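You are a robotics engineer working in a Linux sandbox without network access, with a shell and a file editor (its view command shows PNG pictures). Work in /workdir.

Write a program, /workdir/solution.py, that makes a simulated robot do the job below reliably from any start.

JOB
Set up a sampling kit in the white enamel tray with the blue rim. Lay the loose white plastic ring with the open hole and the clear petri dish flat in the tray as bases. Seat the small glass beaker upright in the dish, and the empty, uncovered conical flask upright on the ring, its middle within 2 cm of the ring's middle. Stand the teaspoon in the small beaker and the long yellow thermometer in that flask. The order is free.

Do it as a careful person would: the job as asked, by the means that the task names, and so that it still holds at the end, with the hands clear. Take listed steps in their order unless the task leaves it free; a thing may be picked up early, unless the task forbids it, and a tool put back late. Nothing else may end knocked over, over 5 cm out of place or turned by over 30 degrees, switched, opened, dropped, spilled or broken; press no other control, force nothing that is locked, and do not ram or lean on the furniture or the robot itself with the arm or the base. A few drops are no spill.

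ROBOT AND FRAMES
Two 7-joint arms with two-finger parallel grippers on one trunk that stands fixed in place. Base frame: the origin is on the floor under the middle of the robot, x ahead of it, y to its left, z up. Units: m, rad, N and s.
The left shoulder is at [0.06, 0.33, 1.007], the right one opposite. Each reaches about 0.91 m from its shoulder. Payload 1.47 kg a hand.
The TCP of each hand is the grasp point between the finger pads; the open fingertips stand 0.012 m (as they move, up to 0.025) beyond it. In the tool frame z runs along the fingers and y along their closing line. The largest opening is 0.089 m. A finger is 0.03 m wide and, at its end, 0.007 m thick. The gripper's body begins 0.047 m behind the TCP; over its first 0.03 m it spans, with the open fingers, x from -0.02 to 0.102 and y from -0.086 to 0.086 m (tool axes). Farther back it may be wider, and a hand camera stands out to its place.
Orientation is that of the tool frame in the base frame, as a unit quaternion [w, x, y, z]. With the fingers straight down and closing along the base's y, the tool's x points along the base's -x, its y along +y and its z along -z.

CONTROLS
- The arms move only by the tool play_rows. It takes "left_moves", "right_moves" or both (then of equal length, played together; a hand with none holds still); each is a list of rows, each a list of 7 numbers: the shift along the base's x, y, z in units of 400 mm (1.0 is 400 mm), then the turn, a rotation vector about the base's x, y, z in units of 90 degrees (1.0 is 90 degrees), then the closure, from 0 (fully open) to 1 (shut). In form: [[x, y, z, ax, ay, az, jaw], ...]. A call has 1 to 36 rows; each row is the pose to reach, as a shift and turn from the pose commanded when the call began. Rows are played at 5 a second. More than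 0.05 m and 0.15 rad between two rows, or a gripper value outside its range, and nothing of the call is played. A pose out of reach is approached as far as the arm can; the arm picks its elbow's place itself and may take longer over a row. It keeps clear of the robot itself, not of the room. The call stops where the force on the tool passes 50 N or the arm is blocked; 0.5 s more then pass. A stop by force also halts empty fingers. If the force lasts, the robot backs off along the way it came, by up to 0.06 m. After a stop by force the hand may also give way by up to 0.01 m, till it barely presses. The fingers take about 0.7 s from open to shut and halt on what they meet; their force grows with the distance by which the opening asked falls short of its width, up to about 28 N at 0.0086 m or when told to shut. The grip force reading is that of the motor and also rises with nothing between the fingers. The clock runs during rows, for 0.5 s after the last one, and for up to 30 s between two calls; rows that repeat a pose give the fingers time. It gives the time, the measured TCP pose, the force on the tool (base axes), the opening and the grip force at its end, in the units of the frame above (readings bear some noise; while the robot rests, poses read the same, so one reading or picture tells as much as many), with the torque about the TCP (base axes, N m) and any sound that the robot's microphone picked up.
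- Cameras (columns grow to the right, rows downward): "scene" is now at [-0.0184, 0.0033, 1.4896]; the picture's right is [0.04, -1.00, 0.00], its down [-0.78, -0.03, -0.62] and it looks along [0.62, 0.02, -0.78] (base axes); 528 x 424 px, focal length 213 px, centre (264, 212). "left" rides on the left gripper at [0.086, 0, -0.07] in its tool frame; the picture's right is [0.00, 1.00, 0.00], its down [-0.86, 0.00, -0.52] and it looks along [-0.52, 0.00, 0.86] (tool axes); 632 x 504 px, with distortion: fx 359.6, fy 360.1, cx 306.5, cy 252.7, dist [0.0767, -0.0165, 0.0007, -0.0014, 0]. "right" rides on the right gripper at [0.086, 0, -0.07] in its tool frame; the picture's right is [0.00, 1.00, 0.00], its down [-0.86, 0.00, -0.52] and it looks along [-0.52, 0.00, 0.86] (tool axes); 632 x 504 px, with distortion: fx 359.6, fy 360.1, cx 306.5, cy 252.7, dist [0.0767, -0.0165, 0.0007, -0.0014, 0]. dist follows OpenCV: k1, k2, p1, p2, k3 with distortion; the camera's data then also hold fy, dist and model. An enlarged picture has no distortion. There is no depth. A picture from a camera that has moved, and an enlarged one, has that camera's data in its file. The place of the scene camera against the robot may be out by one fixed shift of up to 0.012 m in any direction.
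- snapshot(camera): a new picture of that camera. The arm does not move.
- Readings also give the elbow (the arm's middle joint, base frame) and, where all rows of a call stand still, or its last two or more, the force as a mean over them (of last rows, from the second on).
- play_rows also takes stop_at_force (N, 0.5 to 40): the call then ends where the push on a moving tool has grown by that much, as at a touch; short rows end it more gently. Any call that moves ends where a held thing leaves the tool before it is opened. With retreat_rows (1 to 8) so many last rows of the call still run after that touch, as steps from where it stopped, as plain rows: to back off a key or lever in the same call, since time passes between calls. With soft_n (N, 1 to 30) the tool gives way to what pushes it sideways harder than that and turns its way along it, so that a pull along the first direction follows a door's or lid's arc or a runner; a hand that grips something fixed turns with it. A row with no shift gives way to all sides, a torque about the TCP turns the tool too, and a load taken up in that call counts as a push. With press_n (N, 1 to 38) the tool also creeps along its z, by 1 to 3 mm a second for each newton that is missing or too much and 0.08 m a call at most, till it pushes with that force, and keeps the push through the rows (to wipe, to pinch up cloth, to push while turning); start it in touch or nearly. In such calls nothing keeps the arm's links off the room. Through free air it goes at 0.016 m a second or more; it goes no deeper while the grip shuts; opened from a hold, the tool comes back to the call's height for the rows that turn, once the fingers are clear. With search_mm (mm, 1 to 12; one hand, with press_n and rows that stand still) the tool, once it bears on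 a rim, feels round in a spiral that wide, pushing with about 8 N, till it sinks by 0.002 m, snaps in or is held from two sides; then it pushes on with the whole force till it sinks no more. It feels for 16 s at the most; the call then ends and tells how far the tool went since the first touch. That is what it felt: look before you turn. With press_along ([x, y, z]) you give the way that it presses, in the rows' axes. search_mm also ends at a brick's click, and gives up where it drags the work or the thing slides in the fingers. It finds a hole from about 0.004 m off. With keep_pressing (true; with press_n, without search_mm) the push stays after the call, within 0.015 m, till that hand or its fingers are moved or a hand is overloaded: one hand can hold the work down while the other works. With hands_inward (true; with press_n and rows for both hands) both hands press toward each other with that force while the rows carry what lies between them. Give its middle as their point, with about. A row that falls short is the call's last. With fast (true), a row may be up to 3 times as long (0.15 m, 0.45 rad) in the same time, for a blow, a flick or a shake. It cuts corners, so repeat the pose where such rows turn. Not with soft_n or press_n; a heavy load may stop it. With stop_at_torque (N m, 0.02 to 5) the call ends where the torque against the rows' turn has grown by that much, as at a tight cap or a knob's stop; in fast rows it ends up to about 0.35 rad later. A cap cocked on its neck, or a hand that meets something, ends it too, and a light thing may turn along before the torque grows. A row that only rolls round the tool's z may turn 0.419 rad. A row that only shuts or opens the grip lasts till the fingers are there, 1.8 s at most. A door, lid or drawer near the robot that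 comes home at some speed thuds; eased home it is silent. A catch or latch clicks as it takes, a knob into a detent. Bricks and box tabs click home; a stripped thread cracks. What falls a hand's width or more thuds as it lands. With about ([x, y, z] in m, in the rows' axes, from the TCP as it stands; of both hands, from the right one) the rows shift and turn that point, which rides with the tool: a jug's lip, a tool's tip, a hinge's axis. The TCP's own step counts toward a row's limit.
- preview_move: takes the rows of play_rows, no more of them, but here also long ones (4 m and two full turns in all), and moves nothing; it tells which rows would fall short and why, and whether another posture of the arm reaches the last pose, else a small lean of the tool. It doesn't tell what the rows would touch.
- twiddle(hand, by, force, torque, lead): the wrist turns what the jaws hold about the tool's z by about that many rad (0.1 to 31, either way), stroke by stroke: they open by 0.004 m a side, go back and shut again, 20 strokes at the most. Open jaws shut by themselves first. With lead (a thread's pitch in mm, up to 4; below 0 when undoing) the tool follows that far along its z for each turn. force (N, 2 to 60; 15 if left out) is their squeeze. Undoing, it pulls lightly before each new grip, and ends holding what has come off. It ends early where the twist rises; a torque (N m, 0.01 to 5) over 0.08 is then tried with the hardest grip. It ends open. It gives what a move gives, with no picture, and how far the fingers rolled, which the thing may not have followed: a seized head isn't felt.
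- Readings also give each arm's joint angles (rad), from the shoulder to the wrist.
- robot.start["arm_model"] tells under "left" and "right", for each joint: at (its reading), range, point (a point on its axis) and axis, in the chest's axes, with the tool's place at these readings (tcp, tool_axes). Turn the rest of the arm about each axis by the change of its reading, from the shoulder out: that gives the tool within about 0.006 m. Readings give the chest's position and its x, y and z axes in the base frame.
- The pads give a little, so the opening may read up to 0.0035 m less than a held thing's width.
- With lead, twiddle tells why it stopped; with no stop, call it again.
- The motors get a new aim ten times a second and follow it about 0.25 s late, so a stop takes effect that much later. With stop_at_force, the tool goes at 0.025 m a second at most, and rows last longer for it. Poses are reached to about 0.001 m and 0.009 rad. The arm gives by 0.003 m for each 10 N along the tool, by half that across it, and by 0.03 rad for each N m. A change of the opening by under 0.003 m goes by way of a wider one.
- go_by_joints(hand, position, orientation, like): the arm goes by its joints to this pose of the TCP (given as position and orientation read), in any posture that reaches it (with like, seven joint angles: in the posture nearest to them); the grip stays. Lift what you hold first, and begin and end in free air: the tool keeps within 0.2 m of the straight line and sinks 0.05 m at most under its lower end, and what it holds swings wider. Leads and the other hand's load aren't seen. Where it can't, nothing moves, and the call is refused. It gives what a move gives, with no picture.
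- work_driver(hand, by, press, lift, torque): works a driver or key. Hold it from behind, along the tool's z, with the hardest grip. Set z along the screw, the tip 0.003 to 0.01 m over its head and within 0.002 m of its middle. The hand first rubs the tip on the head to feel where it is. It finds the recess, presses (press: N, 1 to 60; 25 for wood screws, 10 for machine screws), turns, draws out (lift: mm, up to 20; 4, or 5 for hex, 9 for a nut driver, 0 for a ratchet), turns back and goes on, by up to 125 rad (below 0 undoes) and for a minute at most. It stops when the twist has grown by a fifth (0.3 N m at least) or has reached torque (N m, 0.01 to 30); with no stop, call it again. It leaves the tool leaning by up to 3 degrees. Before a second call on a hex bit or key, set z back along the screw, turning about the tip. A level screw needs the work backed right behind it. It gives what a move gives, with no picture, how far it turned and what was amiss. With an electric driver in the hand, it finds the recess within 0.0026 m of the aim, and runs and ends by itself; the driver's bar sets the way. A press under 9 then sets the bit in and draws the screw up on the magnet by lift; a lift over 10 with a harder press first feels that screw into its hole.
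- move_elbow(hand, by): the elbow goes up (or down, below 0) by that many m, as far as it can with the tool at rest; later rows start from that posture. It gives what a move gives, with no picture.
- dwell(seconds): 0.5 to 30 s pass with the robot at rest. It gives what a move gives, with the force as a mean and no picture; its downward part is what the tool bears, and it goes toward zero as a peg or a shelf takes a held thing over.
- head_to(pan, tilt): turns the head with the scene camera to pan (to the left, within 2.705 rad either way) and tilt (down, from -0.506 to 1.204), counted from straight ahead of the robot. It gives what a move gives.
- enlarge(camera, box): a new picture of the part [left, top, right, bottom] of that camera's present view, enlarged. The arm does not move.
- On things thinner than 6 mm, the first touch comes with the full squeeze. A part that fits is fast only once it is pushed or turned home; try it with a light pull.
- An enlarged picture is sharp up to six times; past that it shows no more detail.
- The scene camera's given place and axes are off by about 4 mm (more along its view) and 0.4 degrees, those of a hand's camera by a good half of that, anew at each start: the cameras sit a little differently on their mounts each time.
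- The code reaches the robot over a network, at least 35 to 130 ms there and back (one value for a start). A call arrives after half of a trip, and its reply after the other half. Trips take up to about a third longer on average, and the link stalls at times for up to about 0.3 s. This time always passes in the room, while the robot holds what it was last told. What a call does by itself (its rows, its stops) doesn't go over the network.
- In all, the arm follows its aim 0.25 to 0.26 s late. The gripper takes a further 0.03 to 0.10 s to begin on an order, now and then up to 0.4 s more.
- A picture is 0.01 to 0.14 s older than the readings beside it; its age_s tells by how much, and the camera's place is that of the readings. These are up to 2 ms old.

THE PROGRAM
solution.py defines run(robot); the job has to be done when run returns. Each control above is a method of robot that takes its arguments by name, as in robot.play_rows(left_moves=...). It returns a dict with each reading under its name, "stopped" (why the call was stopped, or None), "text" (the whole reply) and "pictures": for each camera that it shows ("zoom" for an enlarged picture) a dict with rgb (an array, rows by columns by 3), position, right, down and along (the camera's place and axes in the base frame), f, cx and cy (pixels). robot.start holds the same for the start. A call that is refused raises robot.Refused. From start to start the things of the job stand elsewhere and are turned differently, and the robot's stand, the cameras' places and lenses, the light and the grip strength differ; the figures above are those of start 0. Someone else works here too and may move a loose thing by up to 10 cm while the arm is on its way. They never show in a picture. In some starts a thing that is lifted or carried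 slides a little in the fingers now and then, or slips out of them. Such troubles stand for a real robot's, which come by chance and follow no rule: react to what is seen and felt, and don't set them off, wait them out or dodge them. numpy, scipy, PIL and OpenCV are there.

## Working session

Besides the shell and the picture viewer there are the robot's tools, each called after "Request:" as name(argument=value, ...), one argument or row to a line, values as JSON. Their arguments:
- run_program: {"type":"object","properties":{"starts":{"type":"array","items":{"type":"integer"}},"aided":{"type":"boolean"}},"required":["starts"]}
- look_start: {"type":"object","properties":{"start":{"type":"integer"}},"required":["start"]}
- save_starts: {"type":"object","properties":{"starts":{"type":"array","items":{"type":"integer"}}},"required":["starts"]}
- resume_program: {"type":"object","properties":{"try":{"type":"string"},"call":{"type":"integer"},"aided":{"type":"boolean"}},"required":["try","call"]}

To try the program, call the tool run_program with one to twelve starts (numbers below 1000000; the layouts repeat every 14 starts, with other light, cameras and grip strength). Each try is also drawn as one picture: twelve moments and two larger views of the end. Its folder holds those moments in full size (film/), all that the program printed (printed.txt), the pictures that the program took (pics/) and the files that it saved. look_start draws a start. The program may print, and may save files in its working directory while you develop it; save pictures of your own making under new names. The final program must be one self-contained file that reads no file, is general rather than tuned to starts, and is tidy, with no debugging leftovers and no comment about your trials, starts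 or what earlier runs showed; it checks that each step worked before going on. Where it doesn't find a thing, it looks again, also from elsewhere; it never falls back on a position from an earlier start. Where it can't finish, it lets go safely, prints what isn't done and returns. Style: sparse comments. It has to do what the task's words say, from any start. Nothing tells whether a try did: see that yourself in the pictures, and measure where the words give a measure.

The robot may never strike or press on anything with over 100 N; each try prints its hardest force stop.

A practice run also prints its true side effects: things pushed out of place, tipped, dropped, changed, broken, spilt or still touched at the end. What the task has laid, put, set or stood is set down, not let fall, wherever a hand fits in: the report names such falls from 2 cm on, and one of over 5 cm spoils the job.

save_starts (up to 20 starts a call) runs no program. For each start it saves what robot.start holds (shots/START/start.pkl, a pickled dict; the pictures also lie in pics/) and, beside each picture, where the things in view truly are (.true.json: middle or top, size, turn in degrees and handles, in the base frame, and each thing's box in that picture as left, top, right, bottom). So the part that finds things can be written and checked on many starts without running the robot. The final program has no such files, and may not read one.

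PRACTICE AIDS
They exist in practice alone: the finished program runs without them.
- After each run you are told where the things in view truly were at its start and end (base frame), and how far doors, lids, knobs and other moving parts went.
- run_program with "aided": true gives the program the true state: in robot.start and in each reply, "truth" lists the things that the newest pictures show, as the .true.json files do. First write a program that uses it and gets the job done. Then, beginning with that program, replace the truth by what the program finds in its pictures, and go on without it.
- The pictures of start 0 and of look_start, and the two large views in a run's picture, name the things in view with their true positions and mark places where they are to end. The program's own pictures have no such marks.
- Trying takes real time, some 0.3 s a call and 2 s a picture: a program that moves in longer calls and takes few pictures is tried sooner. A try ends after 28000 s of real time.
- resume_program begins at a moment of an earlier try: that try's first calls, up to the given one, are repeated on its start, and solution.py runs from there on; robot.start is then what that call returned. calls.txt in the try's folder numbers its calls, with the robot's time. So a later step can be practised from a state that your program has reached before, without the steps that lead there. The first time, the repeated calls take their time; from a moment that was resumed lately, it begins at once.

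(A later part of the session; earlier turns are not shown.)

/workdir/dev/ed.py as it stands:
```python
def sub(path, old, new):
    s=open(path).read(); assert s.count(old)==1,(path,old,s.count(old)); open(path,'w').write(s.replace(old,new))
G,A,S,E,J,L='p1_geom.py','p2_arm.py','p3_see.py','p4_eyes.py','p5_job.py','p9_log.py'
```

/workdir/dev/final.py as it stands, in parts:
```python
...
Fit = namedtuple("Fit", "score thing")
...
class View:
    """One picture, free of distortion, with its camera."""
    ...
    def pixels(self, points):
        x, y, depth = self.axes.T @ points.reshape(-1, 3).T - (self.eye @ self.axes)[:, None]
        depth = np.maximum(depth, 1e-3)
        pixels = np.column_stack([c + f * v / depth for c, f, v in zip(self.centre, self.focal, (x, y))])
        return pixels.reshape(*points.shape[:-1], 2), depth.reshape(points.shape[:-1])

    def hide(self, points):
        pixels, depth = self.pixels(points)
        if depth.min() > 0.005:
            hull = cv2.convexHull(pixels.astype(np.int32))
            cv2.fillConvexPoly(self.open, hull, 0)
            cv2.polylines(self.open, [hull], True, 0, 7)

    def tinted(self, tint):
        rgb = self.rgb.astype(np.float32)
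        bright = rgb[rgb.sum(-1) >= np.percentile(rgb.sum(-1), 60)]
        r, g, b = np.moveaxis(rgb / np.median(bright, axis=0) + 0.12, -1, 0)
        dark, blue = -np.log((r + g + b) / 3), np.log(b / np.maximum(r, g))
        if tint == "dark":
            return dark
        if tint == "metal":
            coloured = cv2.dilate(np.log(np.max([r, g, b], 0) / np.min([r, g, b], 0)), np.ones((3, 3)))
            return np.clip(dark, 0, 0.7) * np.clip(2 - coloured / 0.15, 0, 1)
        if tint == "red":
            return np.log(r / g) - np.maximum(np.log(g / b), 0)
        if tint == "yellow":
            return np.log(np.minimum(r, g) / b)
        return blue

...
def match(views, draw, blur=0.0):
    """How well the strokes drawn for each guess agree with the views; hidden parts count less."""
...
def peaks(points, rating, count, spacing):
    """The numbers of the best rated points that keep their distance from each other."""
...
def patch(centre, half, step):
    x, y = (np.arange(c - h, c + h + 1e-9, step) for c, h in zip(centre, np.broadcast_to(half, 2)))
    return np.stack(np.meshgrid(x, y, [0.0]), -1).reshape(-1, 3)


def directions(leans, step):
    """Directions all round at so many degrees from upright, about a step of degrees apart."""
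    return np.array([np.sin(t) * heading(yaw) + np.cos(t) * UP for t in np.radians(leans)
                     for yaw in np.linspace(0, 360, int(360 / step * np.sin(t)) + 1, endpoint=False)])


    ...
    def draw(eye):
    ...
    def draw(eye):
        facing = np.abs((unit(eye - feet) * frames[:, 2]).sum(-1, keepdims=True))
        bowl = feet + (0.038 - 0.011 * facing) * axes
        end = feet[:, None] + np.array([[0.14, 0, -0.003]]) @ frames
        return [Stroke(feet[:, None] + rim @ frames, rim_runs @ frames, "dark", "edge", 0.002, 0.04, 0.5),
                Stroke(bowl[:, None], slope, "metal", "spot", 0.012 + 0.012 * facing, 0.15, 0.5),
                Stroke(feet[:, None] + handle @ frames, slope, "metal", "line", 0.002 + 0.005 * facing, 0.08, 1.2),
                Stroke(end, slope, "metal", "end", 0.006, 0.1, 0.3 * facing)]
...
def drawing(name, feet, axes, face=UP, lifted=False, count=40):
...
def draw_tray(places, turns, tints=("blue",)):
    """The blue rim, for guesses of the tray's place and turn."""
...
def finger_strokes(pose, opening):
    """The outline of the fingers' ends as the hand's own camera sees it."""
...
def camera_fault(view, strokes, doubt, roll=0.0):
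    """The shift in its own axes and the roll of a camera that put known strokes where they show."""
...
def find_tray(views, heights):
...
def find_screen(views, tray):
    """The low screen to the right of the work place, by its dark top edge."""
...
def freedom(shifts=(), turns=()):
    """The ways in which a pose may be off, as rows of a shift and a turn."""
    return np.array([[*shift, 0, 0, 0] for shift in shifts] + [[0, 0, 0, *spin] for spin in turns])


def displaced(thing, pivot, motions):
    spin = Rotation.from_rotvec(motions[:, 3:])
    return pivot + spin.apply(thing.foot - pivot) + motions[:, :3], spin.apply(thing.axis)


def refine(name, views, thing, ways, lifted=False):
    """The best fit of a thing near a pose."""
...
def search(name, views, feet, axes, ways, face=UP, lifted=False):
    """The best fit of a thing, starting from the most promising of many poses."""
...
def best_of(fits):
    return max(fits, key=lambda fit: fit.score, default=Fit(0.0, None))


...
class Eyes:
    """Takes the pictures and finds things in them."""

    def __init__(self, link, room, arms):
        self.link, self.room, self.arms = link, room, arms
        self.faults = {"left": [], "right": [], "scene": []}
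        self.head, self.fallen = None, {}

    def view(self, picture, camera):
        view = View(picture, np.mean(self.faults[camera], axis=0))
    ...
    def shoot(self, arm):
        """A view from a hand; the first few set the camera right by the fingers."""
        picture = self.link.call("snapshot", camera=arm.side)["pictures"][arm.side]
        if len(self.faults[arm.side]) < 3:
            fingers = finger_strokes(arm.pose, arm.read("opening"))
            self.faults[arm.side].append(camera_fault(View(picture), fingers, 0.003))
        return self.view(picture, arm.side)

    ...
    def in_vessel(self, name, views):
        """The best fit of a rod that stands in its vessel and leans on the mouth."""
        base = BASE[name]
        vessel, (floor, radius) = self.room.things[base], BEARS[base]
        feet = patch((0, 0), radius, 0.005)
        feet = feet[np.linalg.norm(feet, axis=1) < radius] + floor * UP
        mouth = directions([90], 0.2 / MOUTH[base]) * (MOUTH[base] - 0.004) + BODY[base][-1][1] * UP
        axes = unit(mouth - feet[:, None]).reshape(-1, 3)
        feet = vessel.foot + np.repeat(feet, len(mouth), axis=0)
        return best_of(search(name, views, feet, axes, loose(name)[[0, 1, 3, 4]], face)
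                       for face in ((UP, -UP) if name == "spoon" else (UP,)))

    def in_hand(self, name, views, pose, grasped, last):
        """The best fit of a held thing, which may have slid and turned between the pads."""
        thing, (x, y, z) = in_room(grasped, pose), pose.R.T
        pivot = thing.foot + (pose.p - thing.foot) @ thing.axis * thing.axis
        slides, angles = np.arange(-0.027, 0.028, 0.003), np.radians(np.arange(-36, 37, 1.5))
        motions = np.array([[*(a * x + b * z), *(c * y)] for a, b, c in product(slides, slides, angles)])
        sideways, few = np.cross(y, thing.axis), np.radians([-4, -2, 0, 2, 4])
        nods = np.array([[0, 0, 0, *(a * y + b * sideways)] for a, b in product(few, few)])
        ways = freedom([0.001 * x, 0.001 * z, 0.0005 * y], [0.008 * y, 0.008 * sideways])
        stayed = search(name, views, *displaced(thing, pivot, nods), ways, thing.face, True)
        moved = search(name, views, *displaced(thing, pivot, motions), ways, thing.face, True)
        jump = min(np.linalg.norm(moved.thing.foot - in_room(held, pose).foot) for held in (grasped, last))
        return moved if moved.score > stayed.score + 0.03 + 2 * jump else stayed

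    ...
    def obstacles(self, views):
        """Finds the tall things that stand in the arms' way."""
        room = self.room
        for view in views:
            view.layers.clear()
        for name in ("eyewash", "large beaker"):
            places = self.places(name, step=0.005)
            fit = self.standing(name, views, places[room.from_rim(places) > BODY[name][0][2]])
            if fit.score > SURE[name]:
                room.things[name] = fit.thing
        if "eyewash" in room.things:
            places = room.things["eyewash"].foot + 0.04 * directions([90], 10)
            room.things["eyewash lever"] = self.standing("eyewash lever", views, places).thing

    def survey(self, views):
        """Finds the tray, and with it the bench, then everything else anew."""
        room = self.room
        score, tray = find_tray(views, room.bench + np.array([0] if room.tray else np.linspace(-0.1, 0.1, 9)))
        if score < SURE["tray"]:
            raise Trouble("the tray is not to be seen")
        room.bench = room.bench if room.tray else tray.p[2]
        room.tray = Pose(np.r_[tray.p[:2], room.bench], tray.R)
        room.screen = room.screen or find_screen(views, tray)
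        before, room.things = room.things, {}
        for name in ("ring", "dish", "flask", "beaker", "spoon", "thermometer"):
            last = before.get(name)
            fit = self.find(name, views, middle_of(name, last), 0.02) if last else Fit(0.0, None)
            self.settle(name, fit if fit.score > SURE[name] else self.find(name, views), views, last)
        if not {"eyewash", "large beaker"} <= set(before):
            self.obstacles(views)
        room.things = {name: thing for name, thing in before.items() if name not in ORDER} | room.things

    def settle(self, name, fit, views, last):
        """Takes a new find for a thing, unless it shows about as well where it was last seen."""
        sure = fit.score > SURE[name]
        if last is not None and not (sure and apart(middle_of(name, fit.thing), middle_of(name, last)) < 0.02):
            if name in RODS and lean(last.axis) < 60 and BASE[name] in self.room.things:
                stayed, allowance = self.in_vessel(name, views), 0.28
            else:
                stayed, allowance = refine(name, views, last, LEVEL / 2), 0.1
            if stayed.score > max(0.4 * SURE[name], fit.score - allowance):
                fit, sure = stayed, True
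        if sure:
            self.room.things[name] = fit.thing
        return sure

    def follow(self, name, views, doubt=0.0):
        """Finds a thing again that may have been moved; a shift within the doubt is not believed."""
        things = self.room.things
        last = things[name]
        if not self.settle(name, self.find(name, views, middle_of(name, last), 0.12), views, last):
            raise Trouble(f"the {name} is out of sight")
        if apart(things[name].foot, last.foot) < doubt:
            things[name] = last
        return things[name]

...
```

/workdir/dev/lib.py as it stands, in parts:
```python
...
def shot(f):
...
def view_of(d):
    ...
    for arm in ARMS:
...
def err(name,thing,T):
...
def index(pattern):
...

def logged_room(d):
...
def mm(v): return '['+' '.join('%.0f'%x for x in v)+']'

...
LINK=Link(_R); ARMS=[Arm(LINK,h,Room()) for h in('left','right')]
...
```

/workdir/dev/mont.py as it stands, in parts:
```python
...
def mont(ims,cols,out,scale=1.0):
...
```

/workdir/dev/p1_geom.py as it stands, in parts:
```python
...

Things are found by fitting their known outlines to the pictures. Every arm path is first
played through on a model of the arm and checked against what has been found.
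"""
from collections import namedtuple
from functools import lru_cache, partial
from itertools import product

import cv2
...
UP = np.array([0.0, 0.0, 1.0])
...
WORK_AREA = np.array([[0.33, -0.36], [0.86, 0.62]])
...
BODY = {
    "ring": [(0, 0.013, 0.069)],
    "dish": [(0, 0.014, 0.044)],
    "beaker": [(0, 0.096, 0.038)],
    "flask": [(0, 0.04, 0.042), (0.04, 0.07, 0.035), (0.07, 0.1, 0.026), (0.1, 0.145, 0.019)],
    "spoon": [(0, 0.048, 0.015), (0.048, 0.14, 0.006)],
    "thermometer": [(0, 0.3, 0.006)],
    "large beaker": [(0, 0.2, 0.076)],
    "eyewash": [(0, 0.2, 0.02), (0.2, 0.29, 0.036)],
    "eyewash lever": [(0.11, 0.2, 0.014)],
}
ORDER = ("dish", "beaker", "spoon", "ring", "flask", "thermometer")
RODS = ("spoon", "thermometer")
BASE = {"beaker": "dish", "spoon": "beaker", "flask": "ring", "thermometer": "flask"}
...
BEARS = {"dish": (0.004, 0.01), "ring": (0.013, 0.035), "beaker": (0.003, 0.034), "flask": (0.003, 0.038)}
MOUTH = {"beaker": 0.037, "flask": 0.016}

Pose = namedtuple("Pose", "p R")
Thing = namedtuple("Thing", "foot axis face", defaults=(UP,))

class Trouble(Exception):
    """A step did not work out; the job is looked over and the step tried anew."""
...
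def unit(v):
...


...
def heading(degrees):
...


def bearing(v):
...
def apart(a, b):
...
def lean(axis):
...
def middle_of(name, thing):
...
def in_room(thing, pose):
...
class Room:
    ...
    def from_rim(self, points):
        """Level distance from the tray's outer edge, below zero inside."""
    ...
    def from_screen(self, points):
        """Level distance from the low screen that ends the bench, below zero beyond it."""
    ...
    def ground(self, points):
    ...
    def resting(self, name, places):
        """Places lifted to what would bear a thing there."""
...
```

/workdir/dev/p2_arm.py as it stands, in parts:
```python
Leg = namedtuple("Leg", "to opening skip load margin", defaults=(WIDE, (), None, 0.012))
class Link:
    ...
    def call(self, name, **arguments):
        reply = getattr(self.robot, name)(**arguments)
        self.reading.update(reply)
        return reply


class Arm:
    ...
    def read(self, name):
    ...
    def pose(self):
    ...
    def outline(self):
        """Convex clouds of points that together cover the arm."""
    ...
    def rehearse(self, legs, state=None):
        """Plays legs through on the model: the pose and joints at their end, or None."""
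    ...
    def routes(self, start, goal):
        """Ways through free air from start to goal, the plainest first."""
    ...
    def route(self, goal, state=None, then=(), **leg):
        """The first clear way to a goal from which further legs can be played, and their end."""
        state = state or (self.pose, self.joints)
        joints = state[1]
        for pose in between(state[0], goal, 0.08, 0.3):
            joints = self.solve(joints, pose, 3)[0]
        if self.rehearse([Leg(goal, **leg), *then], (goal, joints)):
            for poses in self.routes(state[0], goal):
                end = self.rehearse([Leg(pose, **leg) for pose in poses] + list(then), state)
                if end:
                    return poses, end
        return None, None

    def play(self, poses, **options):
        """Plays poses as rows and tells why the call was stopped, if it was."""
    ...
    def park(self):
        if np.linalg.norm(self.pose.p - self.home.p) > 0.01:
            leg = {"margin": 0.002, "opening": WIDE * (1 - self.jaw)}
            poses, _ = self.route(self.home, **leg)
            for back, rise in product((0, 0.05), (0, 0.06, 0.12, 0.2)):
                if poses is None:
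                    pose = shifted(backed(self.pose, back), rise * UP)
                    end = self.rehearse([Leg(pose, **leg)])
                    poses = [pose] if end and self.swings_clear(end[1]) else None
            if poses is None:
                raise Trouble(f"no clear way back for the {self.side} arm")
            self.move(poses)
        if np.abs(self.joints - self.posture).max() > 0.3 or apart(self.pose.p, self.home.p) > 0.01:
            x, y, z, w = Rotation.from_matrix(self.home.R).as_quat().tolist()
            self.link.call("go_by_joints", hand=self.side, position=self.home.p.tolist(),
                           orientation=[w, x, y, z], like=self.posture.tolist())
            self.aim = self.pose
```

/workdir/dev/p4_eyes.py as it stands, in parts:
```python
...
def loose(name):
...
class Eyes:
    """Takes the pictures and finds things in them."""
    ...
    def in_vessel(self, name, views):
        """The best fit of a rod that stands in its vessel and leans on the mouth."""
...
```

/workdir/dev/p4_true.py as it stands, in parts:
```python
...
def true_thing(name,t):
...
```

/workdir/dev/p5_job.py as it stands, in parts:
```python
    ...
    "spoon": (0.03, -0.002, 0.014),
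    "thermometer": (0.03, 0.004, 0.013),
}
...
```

```bash
cd /workdir/runs; for r in 014_* 013_*; do echo -n "$r: "; grep -B1 "in_vessel spoon" $r/log.txt | grep -v "^--" | awk '{printf "%s %s%s  ", $1=="find"?"false":"IN", $3, ($1=="find"?"":" |")}'; echo -n " T: "; grep -B1 "in_vessel thermo" $r/log.txt | grep -v "^--" | awk '{printf "%s %s%s ", $1=="find"?"f":"IN", $3, ($1=="find"?"":" |")}'; echo; done; grep -h "find spoon" 014_*/log.txt | awk '{print $3, $(NF-3),$(NF-2),$(NF-1)}' | tr -d '[],' | awk '{ if (sqrt($2*$2+$3*$3+$4*$4)<10) print $1}' | sort | tr '\n' ' '
```

```text
014_start10: false 0.32  IN 0.45 |  false 0.24  IN 0.28 |  false 0.26  IN 0.26 |  false 0.20  IN 0.24 |   T: f 0.34 IN 0.43 | f 0.16 IN 0.35 | 
014_start28:  T: f 0.31 IN 0.57 | f 0.15 IN 0.36 | f 0.16 IN 0.35 | 
014_start29: false 0.32  IN 0.38 |  false 0.17  IN 0.24 |   T: f 0.28 IN 0.53 | f 0.14 IN 0.36 | 
014_start3: false 0.35  IN 0.53 |  false 0.18  IN 0.31 |   T: f 0.32 IN 0.55 | f 0.17 IN 0.39 | 
014_start30: false 0.33  IN 0.48 |  false 0.19  IN 0.31 |   T: f 0.27 IN 0.48 | f 0.16 IN 0.43 | 
014_start31: false 0.33  IN 0.47 |  false 0.24  IN 0.30 |   T: f 0.29 IN 0.50 | f 0.19 IN 0.38 | 
014_start32: false 0.30  IN 0.35 |  false 0.27  IN 0.17 |   T: f 0.28 IN 0.50 | f 0.16 IN 0.41 | 
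014_start33: false 0.26  IN 0.46 |  false 0.28  IN 0.24 |   T: f 0.29 IN 0.51 | f 0.18 IN 0.44 | 
014_start34: false 0.27  IN 0.44 |  false 0.20  IN 0.28 |   T: f 0.31 IN 0.52 | f 0.17 IN 0.39 | 
014_start35: false 0.24  IN 0.38 |  false 0.19  IN 0.19 |   T: f 0.28 IN 0.48 | f 0.15 IN 0.40 | 
014_start36: false 0.37  IN 0.48 |  false 0.21  IN 0.23 |   T: f 0.33 IN 0.48 | f 0.17 IN 0.36 | 
014_start37: false 0.33  IN 0.46 |  false 0.19  IN 0.26 |   T: f 0.20 IN 0.51 | f 0.16 IN 0.37 | 
013_start10: false 0.33  IN 0.39 |  false 0.23  IN 0.22 |  false 0.25  IN 0.23 |  false 0.22  IN 0.23 |  false 0.26  IN 0.23 |  false 0.24  IN 0.23 |  false 0.22  IN 0.22 |  false 0.24  IN 0.24 |  false 0.23  IN 0.25 |   T: 
013_start11: false 0.25  IN 0.42 |  false 0.20  IN 0.20 |   T: f 0.31 IN 0.52 | f 0.16 IN 0.41 | 
013_start12: false 0.27  IN 0.48 |  false 0.19  IN 0.28 |   T: f 0.31 IN 0.50 | f 0.15 IN 0.36 | 
013_start13: false 0.32  IN 0.51 |  false 0.23  IN 0.36 |   T: f 0.30 IN 0.59 | f 0.16 IN 0.46 | 
013_start4: false 0.25  IN 0.22 |  false 0.21  IN 0.18 |   T: f 0.25 IN 0.43 | f 0.14 IN 0.40 | 
013_start5: false 0.26  IN 0.26 |  false 0.23  IN 0.24 |   T: f 0.31 IN 0.53 | f 0.16 IN 0.43 | 
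013_start7: false 0.30  IN 0.43 |  false 0.19  IN 0.25 |   T: f 0.29 IN 0.48 | f 0.16 IN 0.42 | 
013_start8: false 0.27  IN 0.28 |  false 0.17  IN 0.19 |   T: f 0.32 IN 0.44 | f 0.17 IN 0.36 | 
013_start9: false 0.34  IN 0.32 |  false 0.17  IN 0.18 |   T: f 0.30 IN 0.55 | f 0.16 IN 0.40 | 
0.43 0.44 0.46 0.46 0.46 0.46 0.47 0.48 0.48 0.48 0.49 0.49 0.50 0.50 0.51 0.52 0.52 0.52 0.52 0.53 0.53 0.54 0.55 0.57 0.58 0.59 0.60 
```

```bash
cd /workdir/dev; export OMP_NUM_THREADS=1; cat > t36.py <<'E'
from lib import *
from itertools import groupby
def groups(run):
    for tag,g in groupby(index(run),key=lambda x:x[1]):
        yield tag,[f for f,_ in g]
if __name__=='__main__':
  for run in sys.argv[1:]:
    for tag,fs in groups(run):
        if not(tag.startswith('survey') or tag in('put spoon','put beaker')): continue
        ds=[shot(f) for f in fs]; T=ds[-1]['truth']; room=logged_room(ds[-1])
        if 'beaker' not in room.things or room.from_rim(room.things['beaker'].foot)>0: continue
        room.things['beaker']=true_thing('beaker',T['small beaker'])
        inside=T['teaspoon']['centre'][2]>0.9
        views=[view_of(d) for d in ds]; eyes=Eyes(LINK,room,ARMS)
        fit=eyes.in_vessel('spoon',views)
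        each=[match([v],drawing('spoon',fit.thing.foot[None],fit.thing.axis[None],fit.thing.face))[0] for v in views]
        print(fs[0][-19:-4],tag,'IN ' if inside else 'out','%.2f'%fit.score,mm(err('spoon',fit.thing,T)) if inside else '',mm(np.array(each)*100))
E
python t36.py 014_start28 014_start32 014_start35 014_start36 012_start3 > o1.txt & python t36.py 013_start4 013_start5 013_start8 013_start9 014_start29 013_start13 > o2.txt; wait; cat o1.txt o2.txt
```

```text
014_start28/063 put beaker out 0.22  [45 -1]
014_start28/080 survey 2 out 0.17  [-12 0 0 4 40 42]
014_start28/092 survey 3 out 0.19  [0 0 0 3 33 29]
014_start28/177 survey 4 out 0.16  [48 0 0 -9 13 18 16]
014_start28/190 survey 5 out 0.18  [-1 0 0 5 40 36 0]
014_start32/060 put beaker out 0.27  [50 5]
014_start32/093 put spoon IN  0.34 [-0 2 -5] [38 31]
014_start32/175 survey 2 IN  0.18 [-3 2 -3] [22 -3 0 8 25 29 0]
014_start35/059 put beaker out 0.23  [34 11]
014_start35/086 put spoon IN  0.37 [-2 1 -4] [41 32]
014_start35/168 survey 2 IN  0.17 [2 -1 -3] [11 0 0 7 26 33 1]
014_start36/062 put beaker out 0.27  [50 6]
014_start36/097 put spoon IN  0.48 [-1 -0 -3] [52 43]
014_start36/184 survey 2 IN  0.21 [2 -1 -3] [23 0 0 -1 38 37 2]
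/012_start3/083 put beaker out 0.31  [52 11]
/012_start3/099 survey 3 out 0.13  [-4 0 0 3 26 33]
/012_start3/130 survey 4 out 0.10  [22 0 0 4 5 10]
/012_start3/182 survey 5 out 0.12  [-6 0 0 3 24 32]
/012_start3/234 survey 6 out 0.10  [-3 0 0 -14 29 33]
/012_start3/286 survey 7 out 0.10  [23 0 0 6 7 8]
/012_start3/310 survey 8 out 0.14  [23 0 0 9 12 15]
/012_start3/412 survey 9 out 0.13  [38 0 0 -7 16 12 0]
/012_start3/425 survey 10 out 0.13  [24 0 0 11 10 13 0]
/012_start3/438 survey 11 out 0.11  [-3 0 0 -12 29 33 0]
/013_start4/058 put beaker out 0.24  [4 44]
/013_start4/075 survey 2 out 0.10  [8 17 1 -1 14 21]
/013_start4/121 put spoon IN  0.22 [16 -7 1] [9 35]
/013_start4/201 survey 3 IN  0.16 [-3 -2 -3] [1 0 0 -2 35 35 0]
/013_start5/060 put beaker out 0.25  [45 6]
/013_start5/076 survey 2 out 0.16  [-7 0 0 0 36 39]
/013_start5/110 put spoon IN  0.26 [-8 28 -5] [53 -0]
/013_start5/189 survey 3 IN  0.25 [-22 18 -4] [13 0 0 4 47 48 0]
/013_start8/057 put beaker out 0.27  [49 4]
/013_start8/095 put spoon IN  0.29 [-0 0 -3] [32 24]
/013_start8/184 survey 2 IN  0.18 [-8 2 -5] [15 0 0 13 19 33 0]
/013_start9/065 put beaker out 0.28  [46 10]
/013_start9/091 put spoon IN  0.31 [-21 25 -3] [36 27]
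/013_start9/171 survey 2 IN  0.18 [3 10 -6] [-4 0 0 6 36 44 4]
014_start29/060 put beaker out 0.32  [52 12]
014_start29/096 put spoon IN  0.39 [-3 1 -5] [47 30]
014_start29/185 survey 2 IN  0.23 [-4 1 -5] [35 0 0 -8 37 38 0]
013_start13/065 put beaker out 0.32  [52 12]
013_start13/081 survey 2 out 0.17  [-4 0 0 16 27 34]
013_start13/113 put beaker out 0.28  [46 9]
013_start13/130 survey 3 out 0.19  [-2 0 0 16 34 34]
013_start13/173 put spoon IN  0.51 [0 1 -5] [52 49]
013_start13/264 survey 4 IN  0.36 [-2 1 -5] [52 0 0 8 50 51 0]
```

```bash
cd /workdir/dev; export OMP_NUM_THREADS=1; cat > t37.py <<'E'
from t36 import *
ims=[]
for run in sys.argv[1:]:
    row=[]
    gs=list(groups(run))
    ps=[fs for t,fs in gs if t=='put spoon'][-1]; sv=gs[-1][1]
    for f in [ps[0],ps[1],sv[0],sv[5]]:
        d=shot(f); v=view_of(d); b=true_thing('beaker',d['truth']['small beaker'])
        c,dep=v.pixels(b.foot+0.07*UP); h=0.09*v.focal[0]/dep
        M=np.array([[150/h,0,150-c[0]*150/h],[0,150/h,150-c[1]*150/h]])
        ims.append(cv2.warpAffine(v.rgb[:,:,::-1],M,(300,300),flags=cv2.INTER_CUBIC))
mont(ims,4,'/workdir/pics/a.png')
E
python t37.py 014_start32 013_start4 013_start5 013_start9
```

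```text
(no output)
```

View /workdir/pics/a.png

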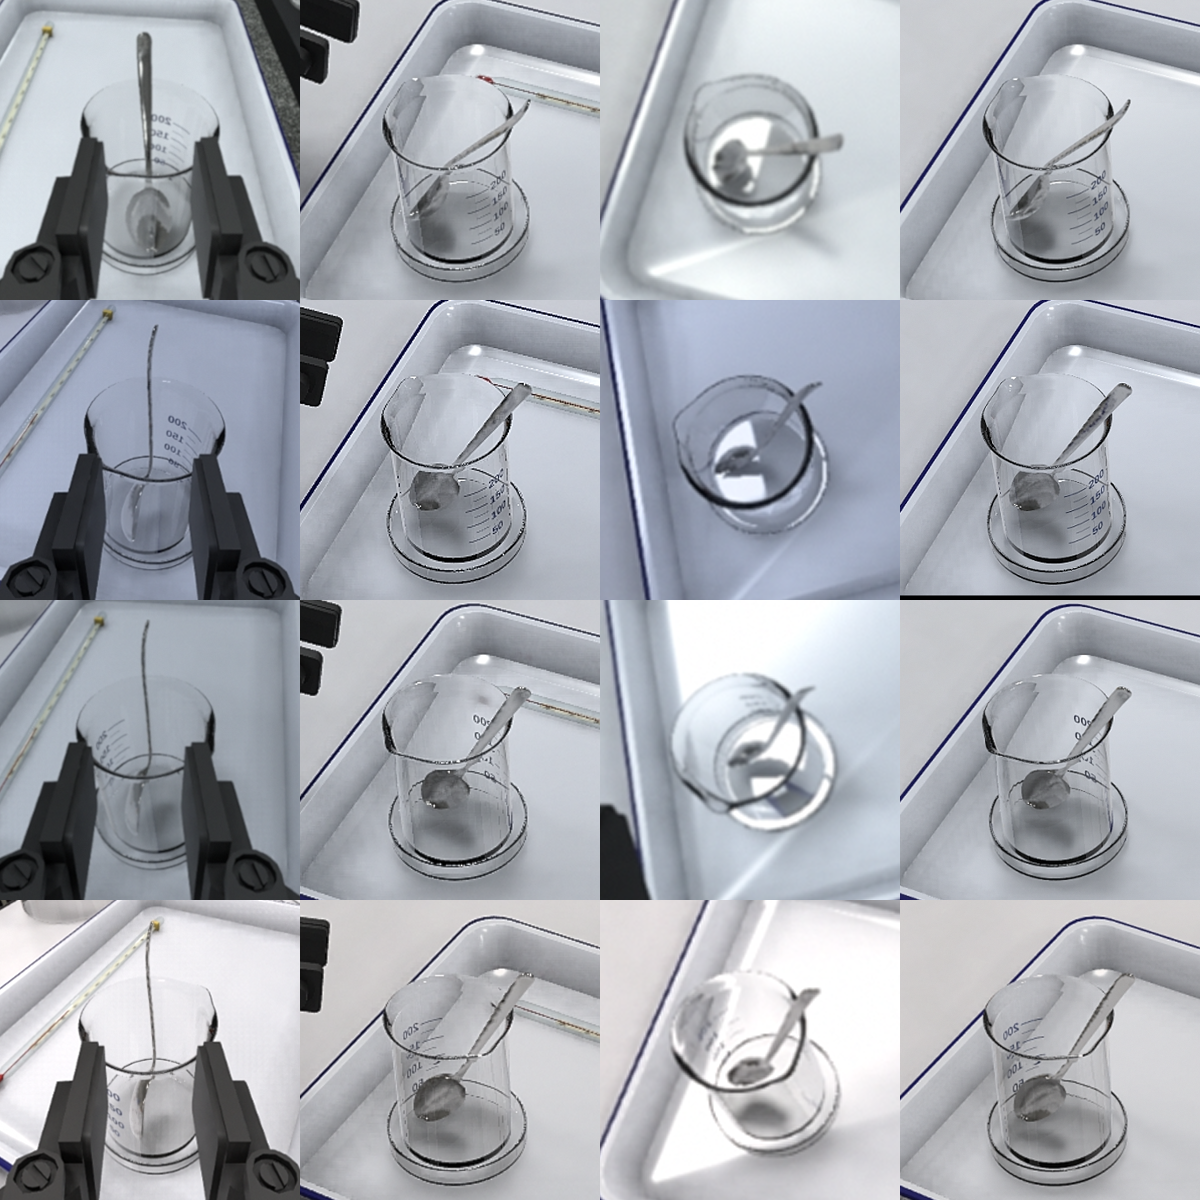

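```bash
cd /workdir/dev; export OMP_NUM_THREADS=1; cat > t38.py <<'E'
from t36 import *
def mask(v,name,thing,w):
    for s in drawing(name,thing.foot[None],thing.axis[None],count=120)(v.eye):
        px,dep=v.pixels(s.points[0])
        for (a,b),dd in zip(px,dep):
            if abs(a)<3000 and abs(b)<3000 and dd>0.03: cv2.circle(v.open,(int(round(a)),int(round(b))),int(w*v.focal[0]/dd+1),0,-1)
def inv(room,name,views):
    base = BASE[name]
    vessel, (floor, radius) = room.things[base], BEARS[base]
    feet = patch((0, 0), radius, 0.007)
    feet = feet[np.linalg.norm(feet, axis=1) < radius] + floor * UP
    mouth = directions([90], 0.25 / MOUTH[base]) * (MOUTH[base] - 0.004) + BODY[base][-1][1] * UP
    axes = unit(mouth - feet[:, None]).reshape(-1, 3)
    feet = vessel.foot + np.repeat(feet, len(mouth), axis=0)
    return best_of(search(name, views, feet, axes, loose(name)[[0, 1, 3, 4]], heading(a)) for a in range(0,360,60))
for run in sys.argv[1:]:
    for tag,fs in groups(run):
        if not(tag.startswith('survey') or tag in('put spoon','put beaker')): continue
        ds=[shot(f) for f in fs]; T=ds[-1]['truth']; room=logged_room(ds[-1])
        if 'beaker' not in room.things or room.from_rim(room.things['beaker'].foot)>0: continue
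        inside=T['teaspoon']['centre'][2]>0.9
        if len(ds)>3: ds=[ds[0],ds[5]]
        views=[view_of(d) for d in ds]; out=[]
        for m in(0,1):
            if m:
                for v in views: mask(v,'beaker',room.things['beaker'],0.002)
            t0=time.time(); fit=inv(room,'spoon',views)
            each=[match([v],drawing('spoon',fit.thing.foot[None],fit.thing.axis[None],fit.thing.face))[0] for v in views]
            out+=['%.2f'%fit.score,mm(err('spoon',fit.thing,T)) if inside else '',mm(np.array(each)*100),'|']
        print(fs[0][-19:-4],tag,'IN ' if inside else 'out',*out,'%.1fs'%(time.time()-t0))
E
python t38.py 014_start28 014_start32 014_start35 014_start36 > o1.txt & python t38.py 013_start4 013_start5 013_start8 013_start9 014_start29 013_start13 > o2.txt; wait; cat o1.txt o2.txt
```

```text
014_start28/063 put beaker out 0.36  [39 32] | 0.22  [40 5] | 3.2s
014_start28/080 survey 2 out 0.34  [33 34] | 0.18  [37 -4] | 3.0s
014_start28/092 survey 3 out 0.39  [38 40] | 0.17  [20 13] | 2.8s
014_start28/177 survey 4 out 0.34  [44 25] | 0.16  [36 -6] | 3.2s
014_start28/190 survey 5 out 0.37  [36 39] | 0.17  [39 -7] | 2.9s
014_start32/060 put beaker out 0.36  [53 20] | 0.21  [32 11] | 3.2s
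014_start32/093 put spoon IN  0.33 [-3 1 -4] [38 27] | 0.34 [-3 1 -4] [37 30] | 3.2s
014_start32/175 survey 2 IN  0.36 [-27 6 4] [54 18] | 0.24 [-4 2 -3] [14 34] | 3.4s
014_start35/059 put beaker out 0.34  [48 20] | 0.22  [42 1] | 3.0s
014_start35/086 put spoon IN  0.33 [1 2 -4] [42 24] | 0.34 [-6 2 -2] [34 34] | 2.8s
014_start35/168 survey 2 IN  0.30 [-24 28 6] [39 21] | 0.22 [3 3 -3] [18 27] | 2.9s
014_start36/062 put beaker out 0.30  [45 16] | 0.24  [35 14] | 3.3s
014_start36/097 put spoon IN  0.46 [-0 -1 -1] [51 41] | 0.42 [0 -1 -1] [45 39] | 3.1s
014_start36/184 survey 2 IN  0.36 [-1 1 -5] [32 39] | 0.34 [-0 1 -5] [34 33] | 3.0s
/013_start4/058 put beaker out 0.35  [51 19] | 0.22  [28 17] | 3.1s
/013_start4/075 survey 2 out 0.33  [45 22] | 0.22  [35 4] | 3.2s
/013_start4/121 put spoon IN  0.40 [-0 4 -5] [31 48] | 0.39 [-0 4 -5] [32 45] | 3.1s
/013_start4/201 survey 3 IN  0.29 [-6 -23 5] [46 14] | 0.27 [6 2 -5] [9 45] | 3.3s
/013_start5/060 put beaker out 0.34  [37 31] | 0.19  [27 11] | 3.1s
/013_start5/076 survey 2 out 0.26  [46 7] | 0.22  [39 -3] | 3.2s
/013_start5/110 put spoon IN  0.32 [3 -2 -5] [40 24] | 0.31 [3 -2 -5] [37 26] | 3.1s
/013_start5/189 survey 3 IN  0.26 [-15 10 -6] [40 11] | 0.28 [-13 15 -6] [40 16] | 3.1s
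/013_start8/057 put beaker out 0.29  [48 10] | 0.20  [32 8] | 3.1s
/013_start8/095 put spoon IN  0.24 [-3 1 -3] [34 14] | 0.24 [-2 1 -3] [30 17] | 2.7s
/013_start8/184 survey 2 IN  0.21 [-9 7 -5] [14 27] | 0.20 [-20 -2 4] [33 8] | 3.0s
/013_start9/065 put beaker out 0.28  [48 9] | 0.18  [35 0] | 3.2s
/013_start9/091 put spoon IN  0.33 [-2 7 -6] [29 37] | 0.31 [-2 6 -3] [30 31] | 3.1s
/013_start9/171 survey 2 IN  0.38 [-8 7 -4] [34 42] | 0.40 [-7 7 -5] [38 42] | 2.9s
014_start29/060 put beaker out 0.32  [53 10] | 0.27  [46 8] | 3.2s
014_start29/096 put spoon IN  0.37 [-3 0 -5] [45 28] | 0.37 [-3 0 -5] [43 30] | 3.0s
014_start29/185 survey 2 IN  0.37 [-7 3 -6] [35 38] | 0.35 [0 1 -5] [31 39] | 3.0s
013_start13/065 put beaker out 0.32  [52 12] | 0.25  [34 15] | 2.9s
013_start13/081 survey 2 out 0.34  [50 19] | 0.18  [19 17] | 2.9s
013_start13/113 put beaker out 0.33  [55 11] | 0.26  [36 11] | 3.1s
013_start13/130 survey 3 out 0.29  [52 7] | 0.17  [26 9] | 2.9s
013_start13/173 put spoon IN  0.49 [-1 0 -4] [53 46] | 0.47 [-2 1 -4] [50 43] | 3.0s
013_start13/264 survey 4 IN  0.50 [-7 1 -4] [49 51] | 0.48 [-8 1 -4] [51 45] | 3.0s
```

```bash
cd /workdir/dev; export OMP_NUM_THREADS=1; sed -i 's/loose(name)\[\[0, 1, 3, 4\]\], heading(a)) for a in range(0,360,60))/loose(name)[:5], heading(a)) for a in range(0,360,45))/; s/for m in(0,1)/for m in(1,)/; s/+ floor \* UP/+ (floor+0.003) * UP/' t38.py; python t38.py 014_start28 014_start32 014_start35 014_start36 > o1.txt & python t38.py 013_start4 013_start5 013_start8 013_start9 014_start29 013_start13 > o2.txt; wait; cat o1.txt o2.txt | sort -k4,4 -k2,2 | cut -c1-80
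```

```text
/013_start4/121 put spoon IN  0.41 [0 1 0] [42 41] | 5.1s
/013_start5/110 put spoon IN  0.34 [2 2 -2] [41 27] | 5.2s
/013_start8/095 put spoon IN  0.29 [0 0 -3] [29 28] | 4.8s
/013_start9/091 put spoon IN  0.38 [0 5 -1] [39 36] | 4.9s
013_start13/173 put spoon IN  0.48 [-0 0 -3] [50 46] | 4.6s
014_start29/096 put spoon IN  0.42 [-4 -0 -4] [51 32] | 4.8s
014_start32/093 put spoon IN  0.34 [0 -24 -3] [43 22] | 5.4s
014_start35/086 put spoon IN  0.38 [-3 2 -4] [37 39] | 5.0s
014_start36/097 put spoon IN  0.43 [1 -0 -2] [48 38] | 5.1s
/013_start4/201 survey 3 IN  0.34 [-1 2 0] [26 41] | 5.0s
/013_start5/189 survey 3 IN  0.29 [-15 14 -2] [43 14] | 5.4s
/013_start8/184 survey 2 IN  0.30 [-4 11 -0] [44 15] | 4.7s
/013_start9/171 survey 2 IN  0.40 [-8 8 -7] [39 41] | 4.9s
013_start13/264 survey 4 IN  0.49 [-6 9 -13] [50 48] | 4.7s
014_start29/185 survey 2 IN  0.34 [-5 0 -3] [31 38] | 5.2s
014_start32/175 survey 2 IN  0.29 [-4 1 -2] [26 32] | 5.1s
014_start35/168 survey 2 IN  0.27 [1 2 -5] [21 34] | 5.0s
014_start36/184 survey 2 IN  0.30 [-0 0 -2] [30 31] | 4.9s
/013_start4/058 put beaker out 0.22  [24 20] | 5.0s
/013_start5/060 put beaker out 0.20  [32 9] | 5.2s
/013_start8/057 put beaker out 0.20  [36 5] | 5.1s
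/013_start9/065 put beaker out 0.16  [31 -2] | 5.2s
013_start13/065 put beaker out 0.25  [33 18] | 4.6s
013_start13/113 put beaker out 0.29  [40 9] | 4.5s
014_start28/063 put beaker out 0.21  [40 2] | 5.1s
014_start29/060 put beaker out 0.26  [44 8] | 4.9s
014_start32/060 put beaker out 0.18  [25 11] | 5.2s
014_start35/059 put beaker out 0.22  [44 -1] | 5.3s
014_start36/062 put beaker out 0.25  [37 15] | 4.8s
/013_start4/075 survey 2 out 0.23  [35 13] | 4.7s
/013_start5/076 survey 2 out 0.21  [45 -9] | 4.9s
013_start13/081 survey 2 out 0.19  [23 15] | 4.5s
013_start13/130 survey 3 out 0.16  [24 10] | 4.6s
014_start28/080 survey 2 out 0.24  [42 3] | 4.7s
014_start28/092 survey 3 out 0.17  [0 25] | 4.5s
014_start28/177 survey 4 out 0.24  [38 8] | 5.4s
014_start28/190 survey 5 out 0.21  [39 2] | 5.2s
```

```bash
cd /workdir/dev; export OMP_NUM_THREADS=1; cp p4_eyes.py p4_v14.py; cp p5_job.py p5_v14.py; cat > e3.py <<'E'
from ed import *
sub(G,"from collections import namedtuple\n","from collections import namedtuple\nfrom contextlib import suppress\nfrom copy import copy\n")
sub(G,'''MOUTH = {"beaker": 0.037, "flask": 0.016}
''','''MOUTH = {"beaker": 0.037, "flask": 0.016}
# How far a glass can slide down between the pads and still be held.
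SAG = {"beaker": 0.024, "flask": 0.045}
''')
sub(A,'''        reply = getattr(self.robot, name)(**arguments)
''','''        try:
            reply = getattr(self.robot, name)(**arguments)
        except self.robot.Refused as refusal:
            raise Trouble(f"{name} was refused: {refusal}") from refusal
''')
sub(A,'''            for poses in self.routes(state[0], goal):
                end = self.rehearse([Leg(pose, **leg) for pose in poses] + list(then), state)
                if end:
                    return poses, end
''','''            for poses in self.routes(state[0], goal):
                if "load" in leg and any(pose.p[0] < min(0.36, state[0].p[0]) for pose in poses):
                    continue
                end = self.rehearse([Leg(pose, **leg) for pose in poses] + list(then), state)
                if end:
                    return poses, end
''')
sub(A,'''            self.link.call("go_by_joints", hand=self.side, position=self.home.p.tolist(),
                           orientation=[w, x, y, z], like=self.posture.tolist())
''','''            with suppress(Trouble):
                self.link.call("go_by_joints", hand=self.side, position=self.home.p.tolist(),
                               orientation=[w, x, y, z], like=self.posture.tolist())
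''')
sub(S,'''    def tinted(self, tint):
''','''    def shows(self, point):
        pixel, depth = self.pixels(point)
        return depth > 0.03 and (pixel > 0).all() and (pixel < self.open.shape[::-1]).all()

    def without(self, draw):
        """A copy in which the lines of a drawing are hidden."""
        view = copy(self)
        view.open = self.open.copy()
        for stroke in draw(self.eye):
            for pixel, depth in zip(*self.pixels(stroke.points[0])):
                if depth > 0.03:
                    cv2.circle(view.open, pixel.round().astype(int).tolist(),
                               int(0.002 * self.focal[0] / depth) + 1, 0, -1)
        return view

    def tinted(self, tint):
''')
E
python e3.py; cat > p4_eyes.py <<'E'


LEVEL = freedom(0.0015 * np.eye(3)[:2])
# The least score that counts as having found a thing.
SURE = {"ring": 0.3, "dish": 0.27, "beaker": 0.27, "flask": 0.22, "spoon": 0.38, "thermometer": 0.32,
        "large beaker": 0.15, "eyewash": 0.25, "tray": 0.15}
# By how much a nodded glass must fit better than one that sits in the fingers as it was taken.
FIRM = {"beaker": 0.05, "flask": 0.12}
# How high the two ends of a rod's axis are when it lies.
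LYING = {"spoon": (0.008, 0.004), "thermometer": (0.005, 0.0055)}
# Spots that give a rod away: how far along it, their tint and their width.
SPOTS = {"spoon": [(0.027, "metal", 0.024)], "thermometer": [(0.007, "red", 0.006), (0.28, "yellow", 0.009)]}
# The degrees by which a fallen thing may lean.
LEANS = {"dish": range(0, 41, 10), "ring": range(0, 31, 7), "beaker": (0, 9, 18, 80, 88), "flask": (0, 7, 14, 21, 100)}


def loose(name):
    angle = 0.003 / max(BODY[name][-1][1], 0.08)
    return freedom(0.002 * np.eye(3), angle * np.eye(3))


class Eyes:
    """Takes the pictures and finds things in them."""

    def __init__(self, link, room, arms):
        self.link, self.room, self.arms = link, room, arms
        self.faults = {"left": [], "right": [], "scene": []}
        self.head = None
        # Things that fell or went missing: round where to look, and how far.
        self.fallen = {}
        # Rods that have been over their vessels.
        self.offered = set()

    def view(self, picture, camera):
        view = View(picture, np.mean(self.faults[camera], axis=0))
        for arm in self.arms:
            for part in arm.outline():
                view.hide(part)
        return view

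    def shoot(self, arm):
        """A view from a hand; the first few set the camera right by the fingers."""
        picture = self.link.call("snapshot", camera=arm.side)["pictures"][arm.side]
        if len(self.faults[arm.side]) < 3:
            fingers = finger_strokes(arm.pose, arm.read("opening"))
            self.faults[arm.side].append(camera_fault(View(picture), fingers, 0.003))
        return self.view(picture, arm.side)

    def zoom(self, point, half):
        centre, depth = self.head.pixels(point)
        half = self.head.focal * half * np.array([1, 0.8]) / depth
        centre = np.clip(centre, half, self.head.open.shape[::-1] - half)
        box = [*(centre - half).tolist(), *(centre + half).tolist()]
        return self.link.call("enlarge", camera="scene", box=box)["pictures"]["zoom"]

    def aim_head(self):
        """Turns the head to the tray and sets its camera right by the tray's rim."""
        tray = self.room.tray
        self.link.call("head_to", pan=np.radians(bearing(tray.p)), tilt=0.8)
        self.head = View(self.link.call("snapshot", camera="scene")["pictures"]["scene"])
        rim = draw_tray(tray.p[None], [np.radians(bearing(tray.R[:, 0]))], ("blue", "dark"))(None)
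        self.faults["scene"].append(camera_fault(View(self.zoom(tray.p, 0.26)), rim, 0.01, 0.003))

    def overview(self, point, half=0.2):
        return self.view(self.zoom(point, half), "scene")

    def area(self, near, reach, step):
        """Places on the bench and in the tray, near a point if one is given."""
        low, high = WORK_AREA
        if near is not None:
            near = np.clip(near[:2], low, high)
            low, high = np.maximum(low, near - reach), np.minimum(high, near + reach)
        return self.room.resting(None, patch((low + high) / 2, (high - low) / 2, step))

    def places(self, name, near=None, reach=0.0, step=0.0035):
        """Where a thing could rest without being inside another one."""
        room = self.room
        places, radius = room.resting(name, self.area(near, reach, step)), BODY[name][0][2]
        free = room.from_screen(places) > radius - 0.005
        for other, thing in room.things.items():
            stacked = name == BASE.get(other) or other in (name, BASE.get(name))
            if other in ORDER and not (stacked or other in RODS or name in RODS):
                span = np.linalg.norm((places - thing.foot)[:, :2], axis=1)
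                free &= span > max(radius, BODY[other][0][2])
        return places[free]

    def standing(self, name, views, places):
        fit = search(name, views, places, UP, LEVEL)
        return fit._replace(thing=Thing(self.room.resting(name, fit.thing.foot), UP)) if fit.thing else fit

    def lying(self, name, views, places, rises=(0.0,)):
        """The best fit of a lying rod, with an end raised by one of the rises, starting from its spots."""
        (tip, end), length = LYING[name], BODY[name][-1][1]
        points = np.vstack([places + (tip + rise) * UP for rise in rises])
        slopes = (np.unique([rises, np.negative(rises)]) + end - tip) / length
        axes = directions(90 - np.degrees(slopes), 0.2 / length)
        feet = [np.zeros((0, 3))]
        for along, tint, width in SPOTS[name]:
            spot = partial(draw_long, axes=UP[None], runs=[(0, 0, 1, tint, "spot", width, 0.1, 1)])
            best = peaks(points, match(views, spot(points)), 40 if name == "spoon" else 10, 0.01)
            feet += [points[i] - along * axes for i in best]
        feet, axes = np.vstack(feet), np.tile(axes, (len(feet) - 1, 1))
        ends = np.stack([feet, feet + length * axes])
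        lower = (ends[..., 2] - self.room.ground(ends)).min(axis=0)
        inside = ((ends[..., :2] > WORK_AREA[0]) & (ends[..., :2] < WORK_AREA[1])).all(axis=(0, 2))
        chosen = inside & (lower > -0.002) & (lower < 0.02)
        ways = loose(name) if len(rises) > 1 else freedom(0.002 * np.eye(3)[:2], [0.004 / length * UP])
        return search(name, views, feet[chosen], axes[chosen], ways)

    def askew(self, name, views, near, reach):
        """The best fit of a fallen thing that leans or rests on another, or lies on its side."""
        length = BODY[name][-1][1]
        if name in RODS:
            return self.lying(name, views, self.area(near, reach + length / 2, 0.004), np.arange(0, 0.07, 0.007))
        places, axes = self.area(near, reach, 0.005), directions(LEANS[name], 10)
        rises = np.where(axes[:, 2] > 0.999, BEARS["ring"][0], BODY[name][0][2] * np.hypot(*axes.T[:2]))
        feet = places[:, None] + np.outer(rises, UP) - length / 2 * axes * [1, 1, 0]
        return search(name, views, feet.reshape(-1, 3), np.tile(axes, (len(places), 1)), loose(name), lifted=True)

    def in_vessel(self, name, views):
        """The best fit of a rod that stands in its vessel and leans on the mouth."""
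        base = BASE[name]
        vessel, (floor, radius) = self.room.things[base], BEARS[base]
        glass = drawing(base, vessel.foot[None], vessel.axis[None], count=120)
        views = [view.without(glass) for view in views if view.shows(middle_of(base, vessel))] or views
        feet = patch((0, 0), radius, 0.007)
        feet = feet[np.linalg.norm(feet, axis=1) < radius] + (floor + 0.002) * UP
        mouth = directions([90], 0.25 / MOUTH[base]) * (MOUTH[base] - 0.004) + BODY[base][-1][1] * UP
        axes = unit(mouth - feet[:, None]).reshape(-1, 3)
        feet = vessel.foot + np.repeat(feet, len(mouth), axis=0)
        return best_of(search(name, views, feet, axes, loose(name)[:5], heading(roll))
                       for roll in range(0, 360, 45 if name == "spoon" else 360))

    def in_hand(self, name, views, pose, grasped, last):
        """The best fit of a held thing, which may have slid and turned between the pads."""
        thing, (x, y, z) = in_room(grasped, pose), pose.R.T
        pivot = thing.foot + (pose.p - thing.foot) @ thing.axis * thing.axis
        sideways, few = np.cross(y, thing.axis), np.radians([-4, -2, 0, 2, 4])
        nods = np.array([[0, 0, 0, *(a * y + b * sideways)] for a, b in product(few, few)])
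        slides = product(np.arange(-0.003 - SAG.get(name, 0.024), 0.028, 0.003), np.arange(-0.027, 0.028, 0.003),
                         np.radians(np.arange(-36, 37, 1.5)))
        motions = np.array([[*(a * thing.axis + b * sideways), *(c * y)] for a, b, c in slides])
        ways = freedom([0.001 * x, 0.001 * z, 0.0005 * y], [0.008 * y, 0.008 * sideways])
        stayed = refine(name, views, thing, ways[:3], True)
        nodded = search(name, views, *displaced(thing, pivot, nods), ways, thing.face, True)
        moved = search(name, views, *displaced(thing, pivot, motions), ways, thing.face, True)
        jump = min(np.linalg.norm(moved.thing.foot - in_room(held, pose).foot) for held in (grasped, last))
        if moved.score > nodded.score + 0.03 + (1 if name in SAG else 2) * jump:
            return moved
        return nodded if nodded.score > stayed.score + FIRM.get(name, 0) else stayed

    def find(self, name, views, near=None, reach=0.0):
        for view in views:
            view.layers.clear()
        if name in RODS:
            return self.lying(name, views, self.places(name, near, reach + BODY[name][-1][1] / 2))
        return self.standing(name, views, self.places(name, near, reach))

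    def obstacles(self, views):
        """Finds the tall things that stand in the arms' way."""
        room = self.room
        for view in views:
            view.layers.clear()
        for name in ("eyewash", "large beaker"):
            places = self.places(name, step=0.005)
            fit = self.standing(name, views, places[room.from_rim(places) > BODY[name][0][2]])
            if fit.score > SURE[name]:
                room.things[name] = fit.thing
        if "eyewash" in room.things:
            places = room.things["eyewash"].foot + 0.04 * directions([90], 10)
            room.things["eyewash lever"] = self.standing("eyewash lever", views, places).thing

    def survey(self, views):
        """Finds the tray, and with it the bench, then everything else anew."""
        room = self.room
        score, tray = find_tray(views, room.bench + np.array([0] if room.tray else np.linspace(-0.1, 0.1, 9)))
        if score < SURE["tray"]:
            raise Trouble("the tray is not to be seen")
        room.bench = room.bench if room.tray else tray.p[2]
        room.tray = Pose(np.r_[tray.p[:2], room.bench], tray.R)
        room.screen = room.screen or find_screen(views, tray)
        before, room.things = room.things, {}
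        for name in ("ring", "dish", "flask", "beaker", "spoon", "thermometer"):
            self.locate(name, views, before.get(name))
        if not {"eyewash", "large beaker"} <= set(before):
            self.obstacles(views)
        room.things = {name: thing for name, thing in before.items() if name not in ORDER} | room.things

    def locate(self, name, views, last):
        """Looks for a thing where it was, then everywhere, then as a fallen one, then in its vessel."""
        fit = self.find(name, views, middle_of(name, last), 0.02) if last else Fit(0.0, None)
        if fit.score < SURE[name]:
            fit = self.find(name, views)
        if name in self.fallen:
            askew = self.askew(name, views, *self.fallen[name])
            fit = askew if askew.score > max(fit.score, SURE[name]) + 0.04 else fit
        if fit.score < SURE[name] and name in self.offered and BASE[name] in self.room.things:
            if self.stands_in(name, views):
                return
        if self.settle(name, fit, views, None if name in self.offered else last):
            return
        if name in self.fallen:
            self.fallen[name] = self.fallen[name][0], min(self.fallen[name][1] + 0.07, 0.27)
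        elif last:
            self.fallen[name] = middle_of(name, last), 0.13

    def stands_in(self, name, views):
        """Whether a rod shows in its vessel; one that has fallen has to show plainly."""
        fit = self.in_vessel(name, views)
        seen = fit.score > (0.65 if name in self.fallen else 0.4) * SURE[name]
        if seen:
            self.room.things[name] = fit.thing
            self.fallen.pop(name, None)
        return seen

    def settle(self, name, fit, views, last):
        """Takes a new find for a thing, unless it shows about as well where it was last seen."""
        sure = fit.score > SURE[name]
        if last is not None:
            near = sure and apart(middle_of(name, fit.thing), middle_of(name, last)) < 0.02
            if name in self.fallen or not near:
                stayed = refine(name, views, last, LEVEL / 2)
                if stayed.score > max(0.4 * SURE[name], fit.score - (0.02 if near else 0.1)):
                    fit, sure = stayed, True
        if sure:
            self.room.things[name] = fit.thing
        return sure

    def follow(self, name, views, doubt=0.0):
        """Finds a thing again that may have been moved; a shift within the doubt is not believed."""
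        things = self.room.things
        last = things[name]
        if not self.settle(name, self.find(name, views, middle_of(name, last), 0.12), views, last):
            raise Trouble(f"the {name} is out of sight")
        if apart(things[name].foot, last.foot) < doubt:
            things[name] = last
        return things[name]

    def still_there(self, name, views):
        return refine(name, views, self.room.things[name], LEVEL / 2).score > 0.4 * SURE[name]
E
```

```text
(no output)
```

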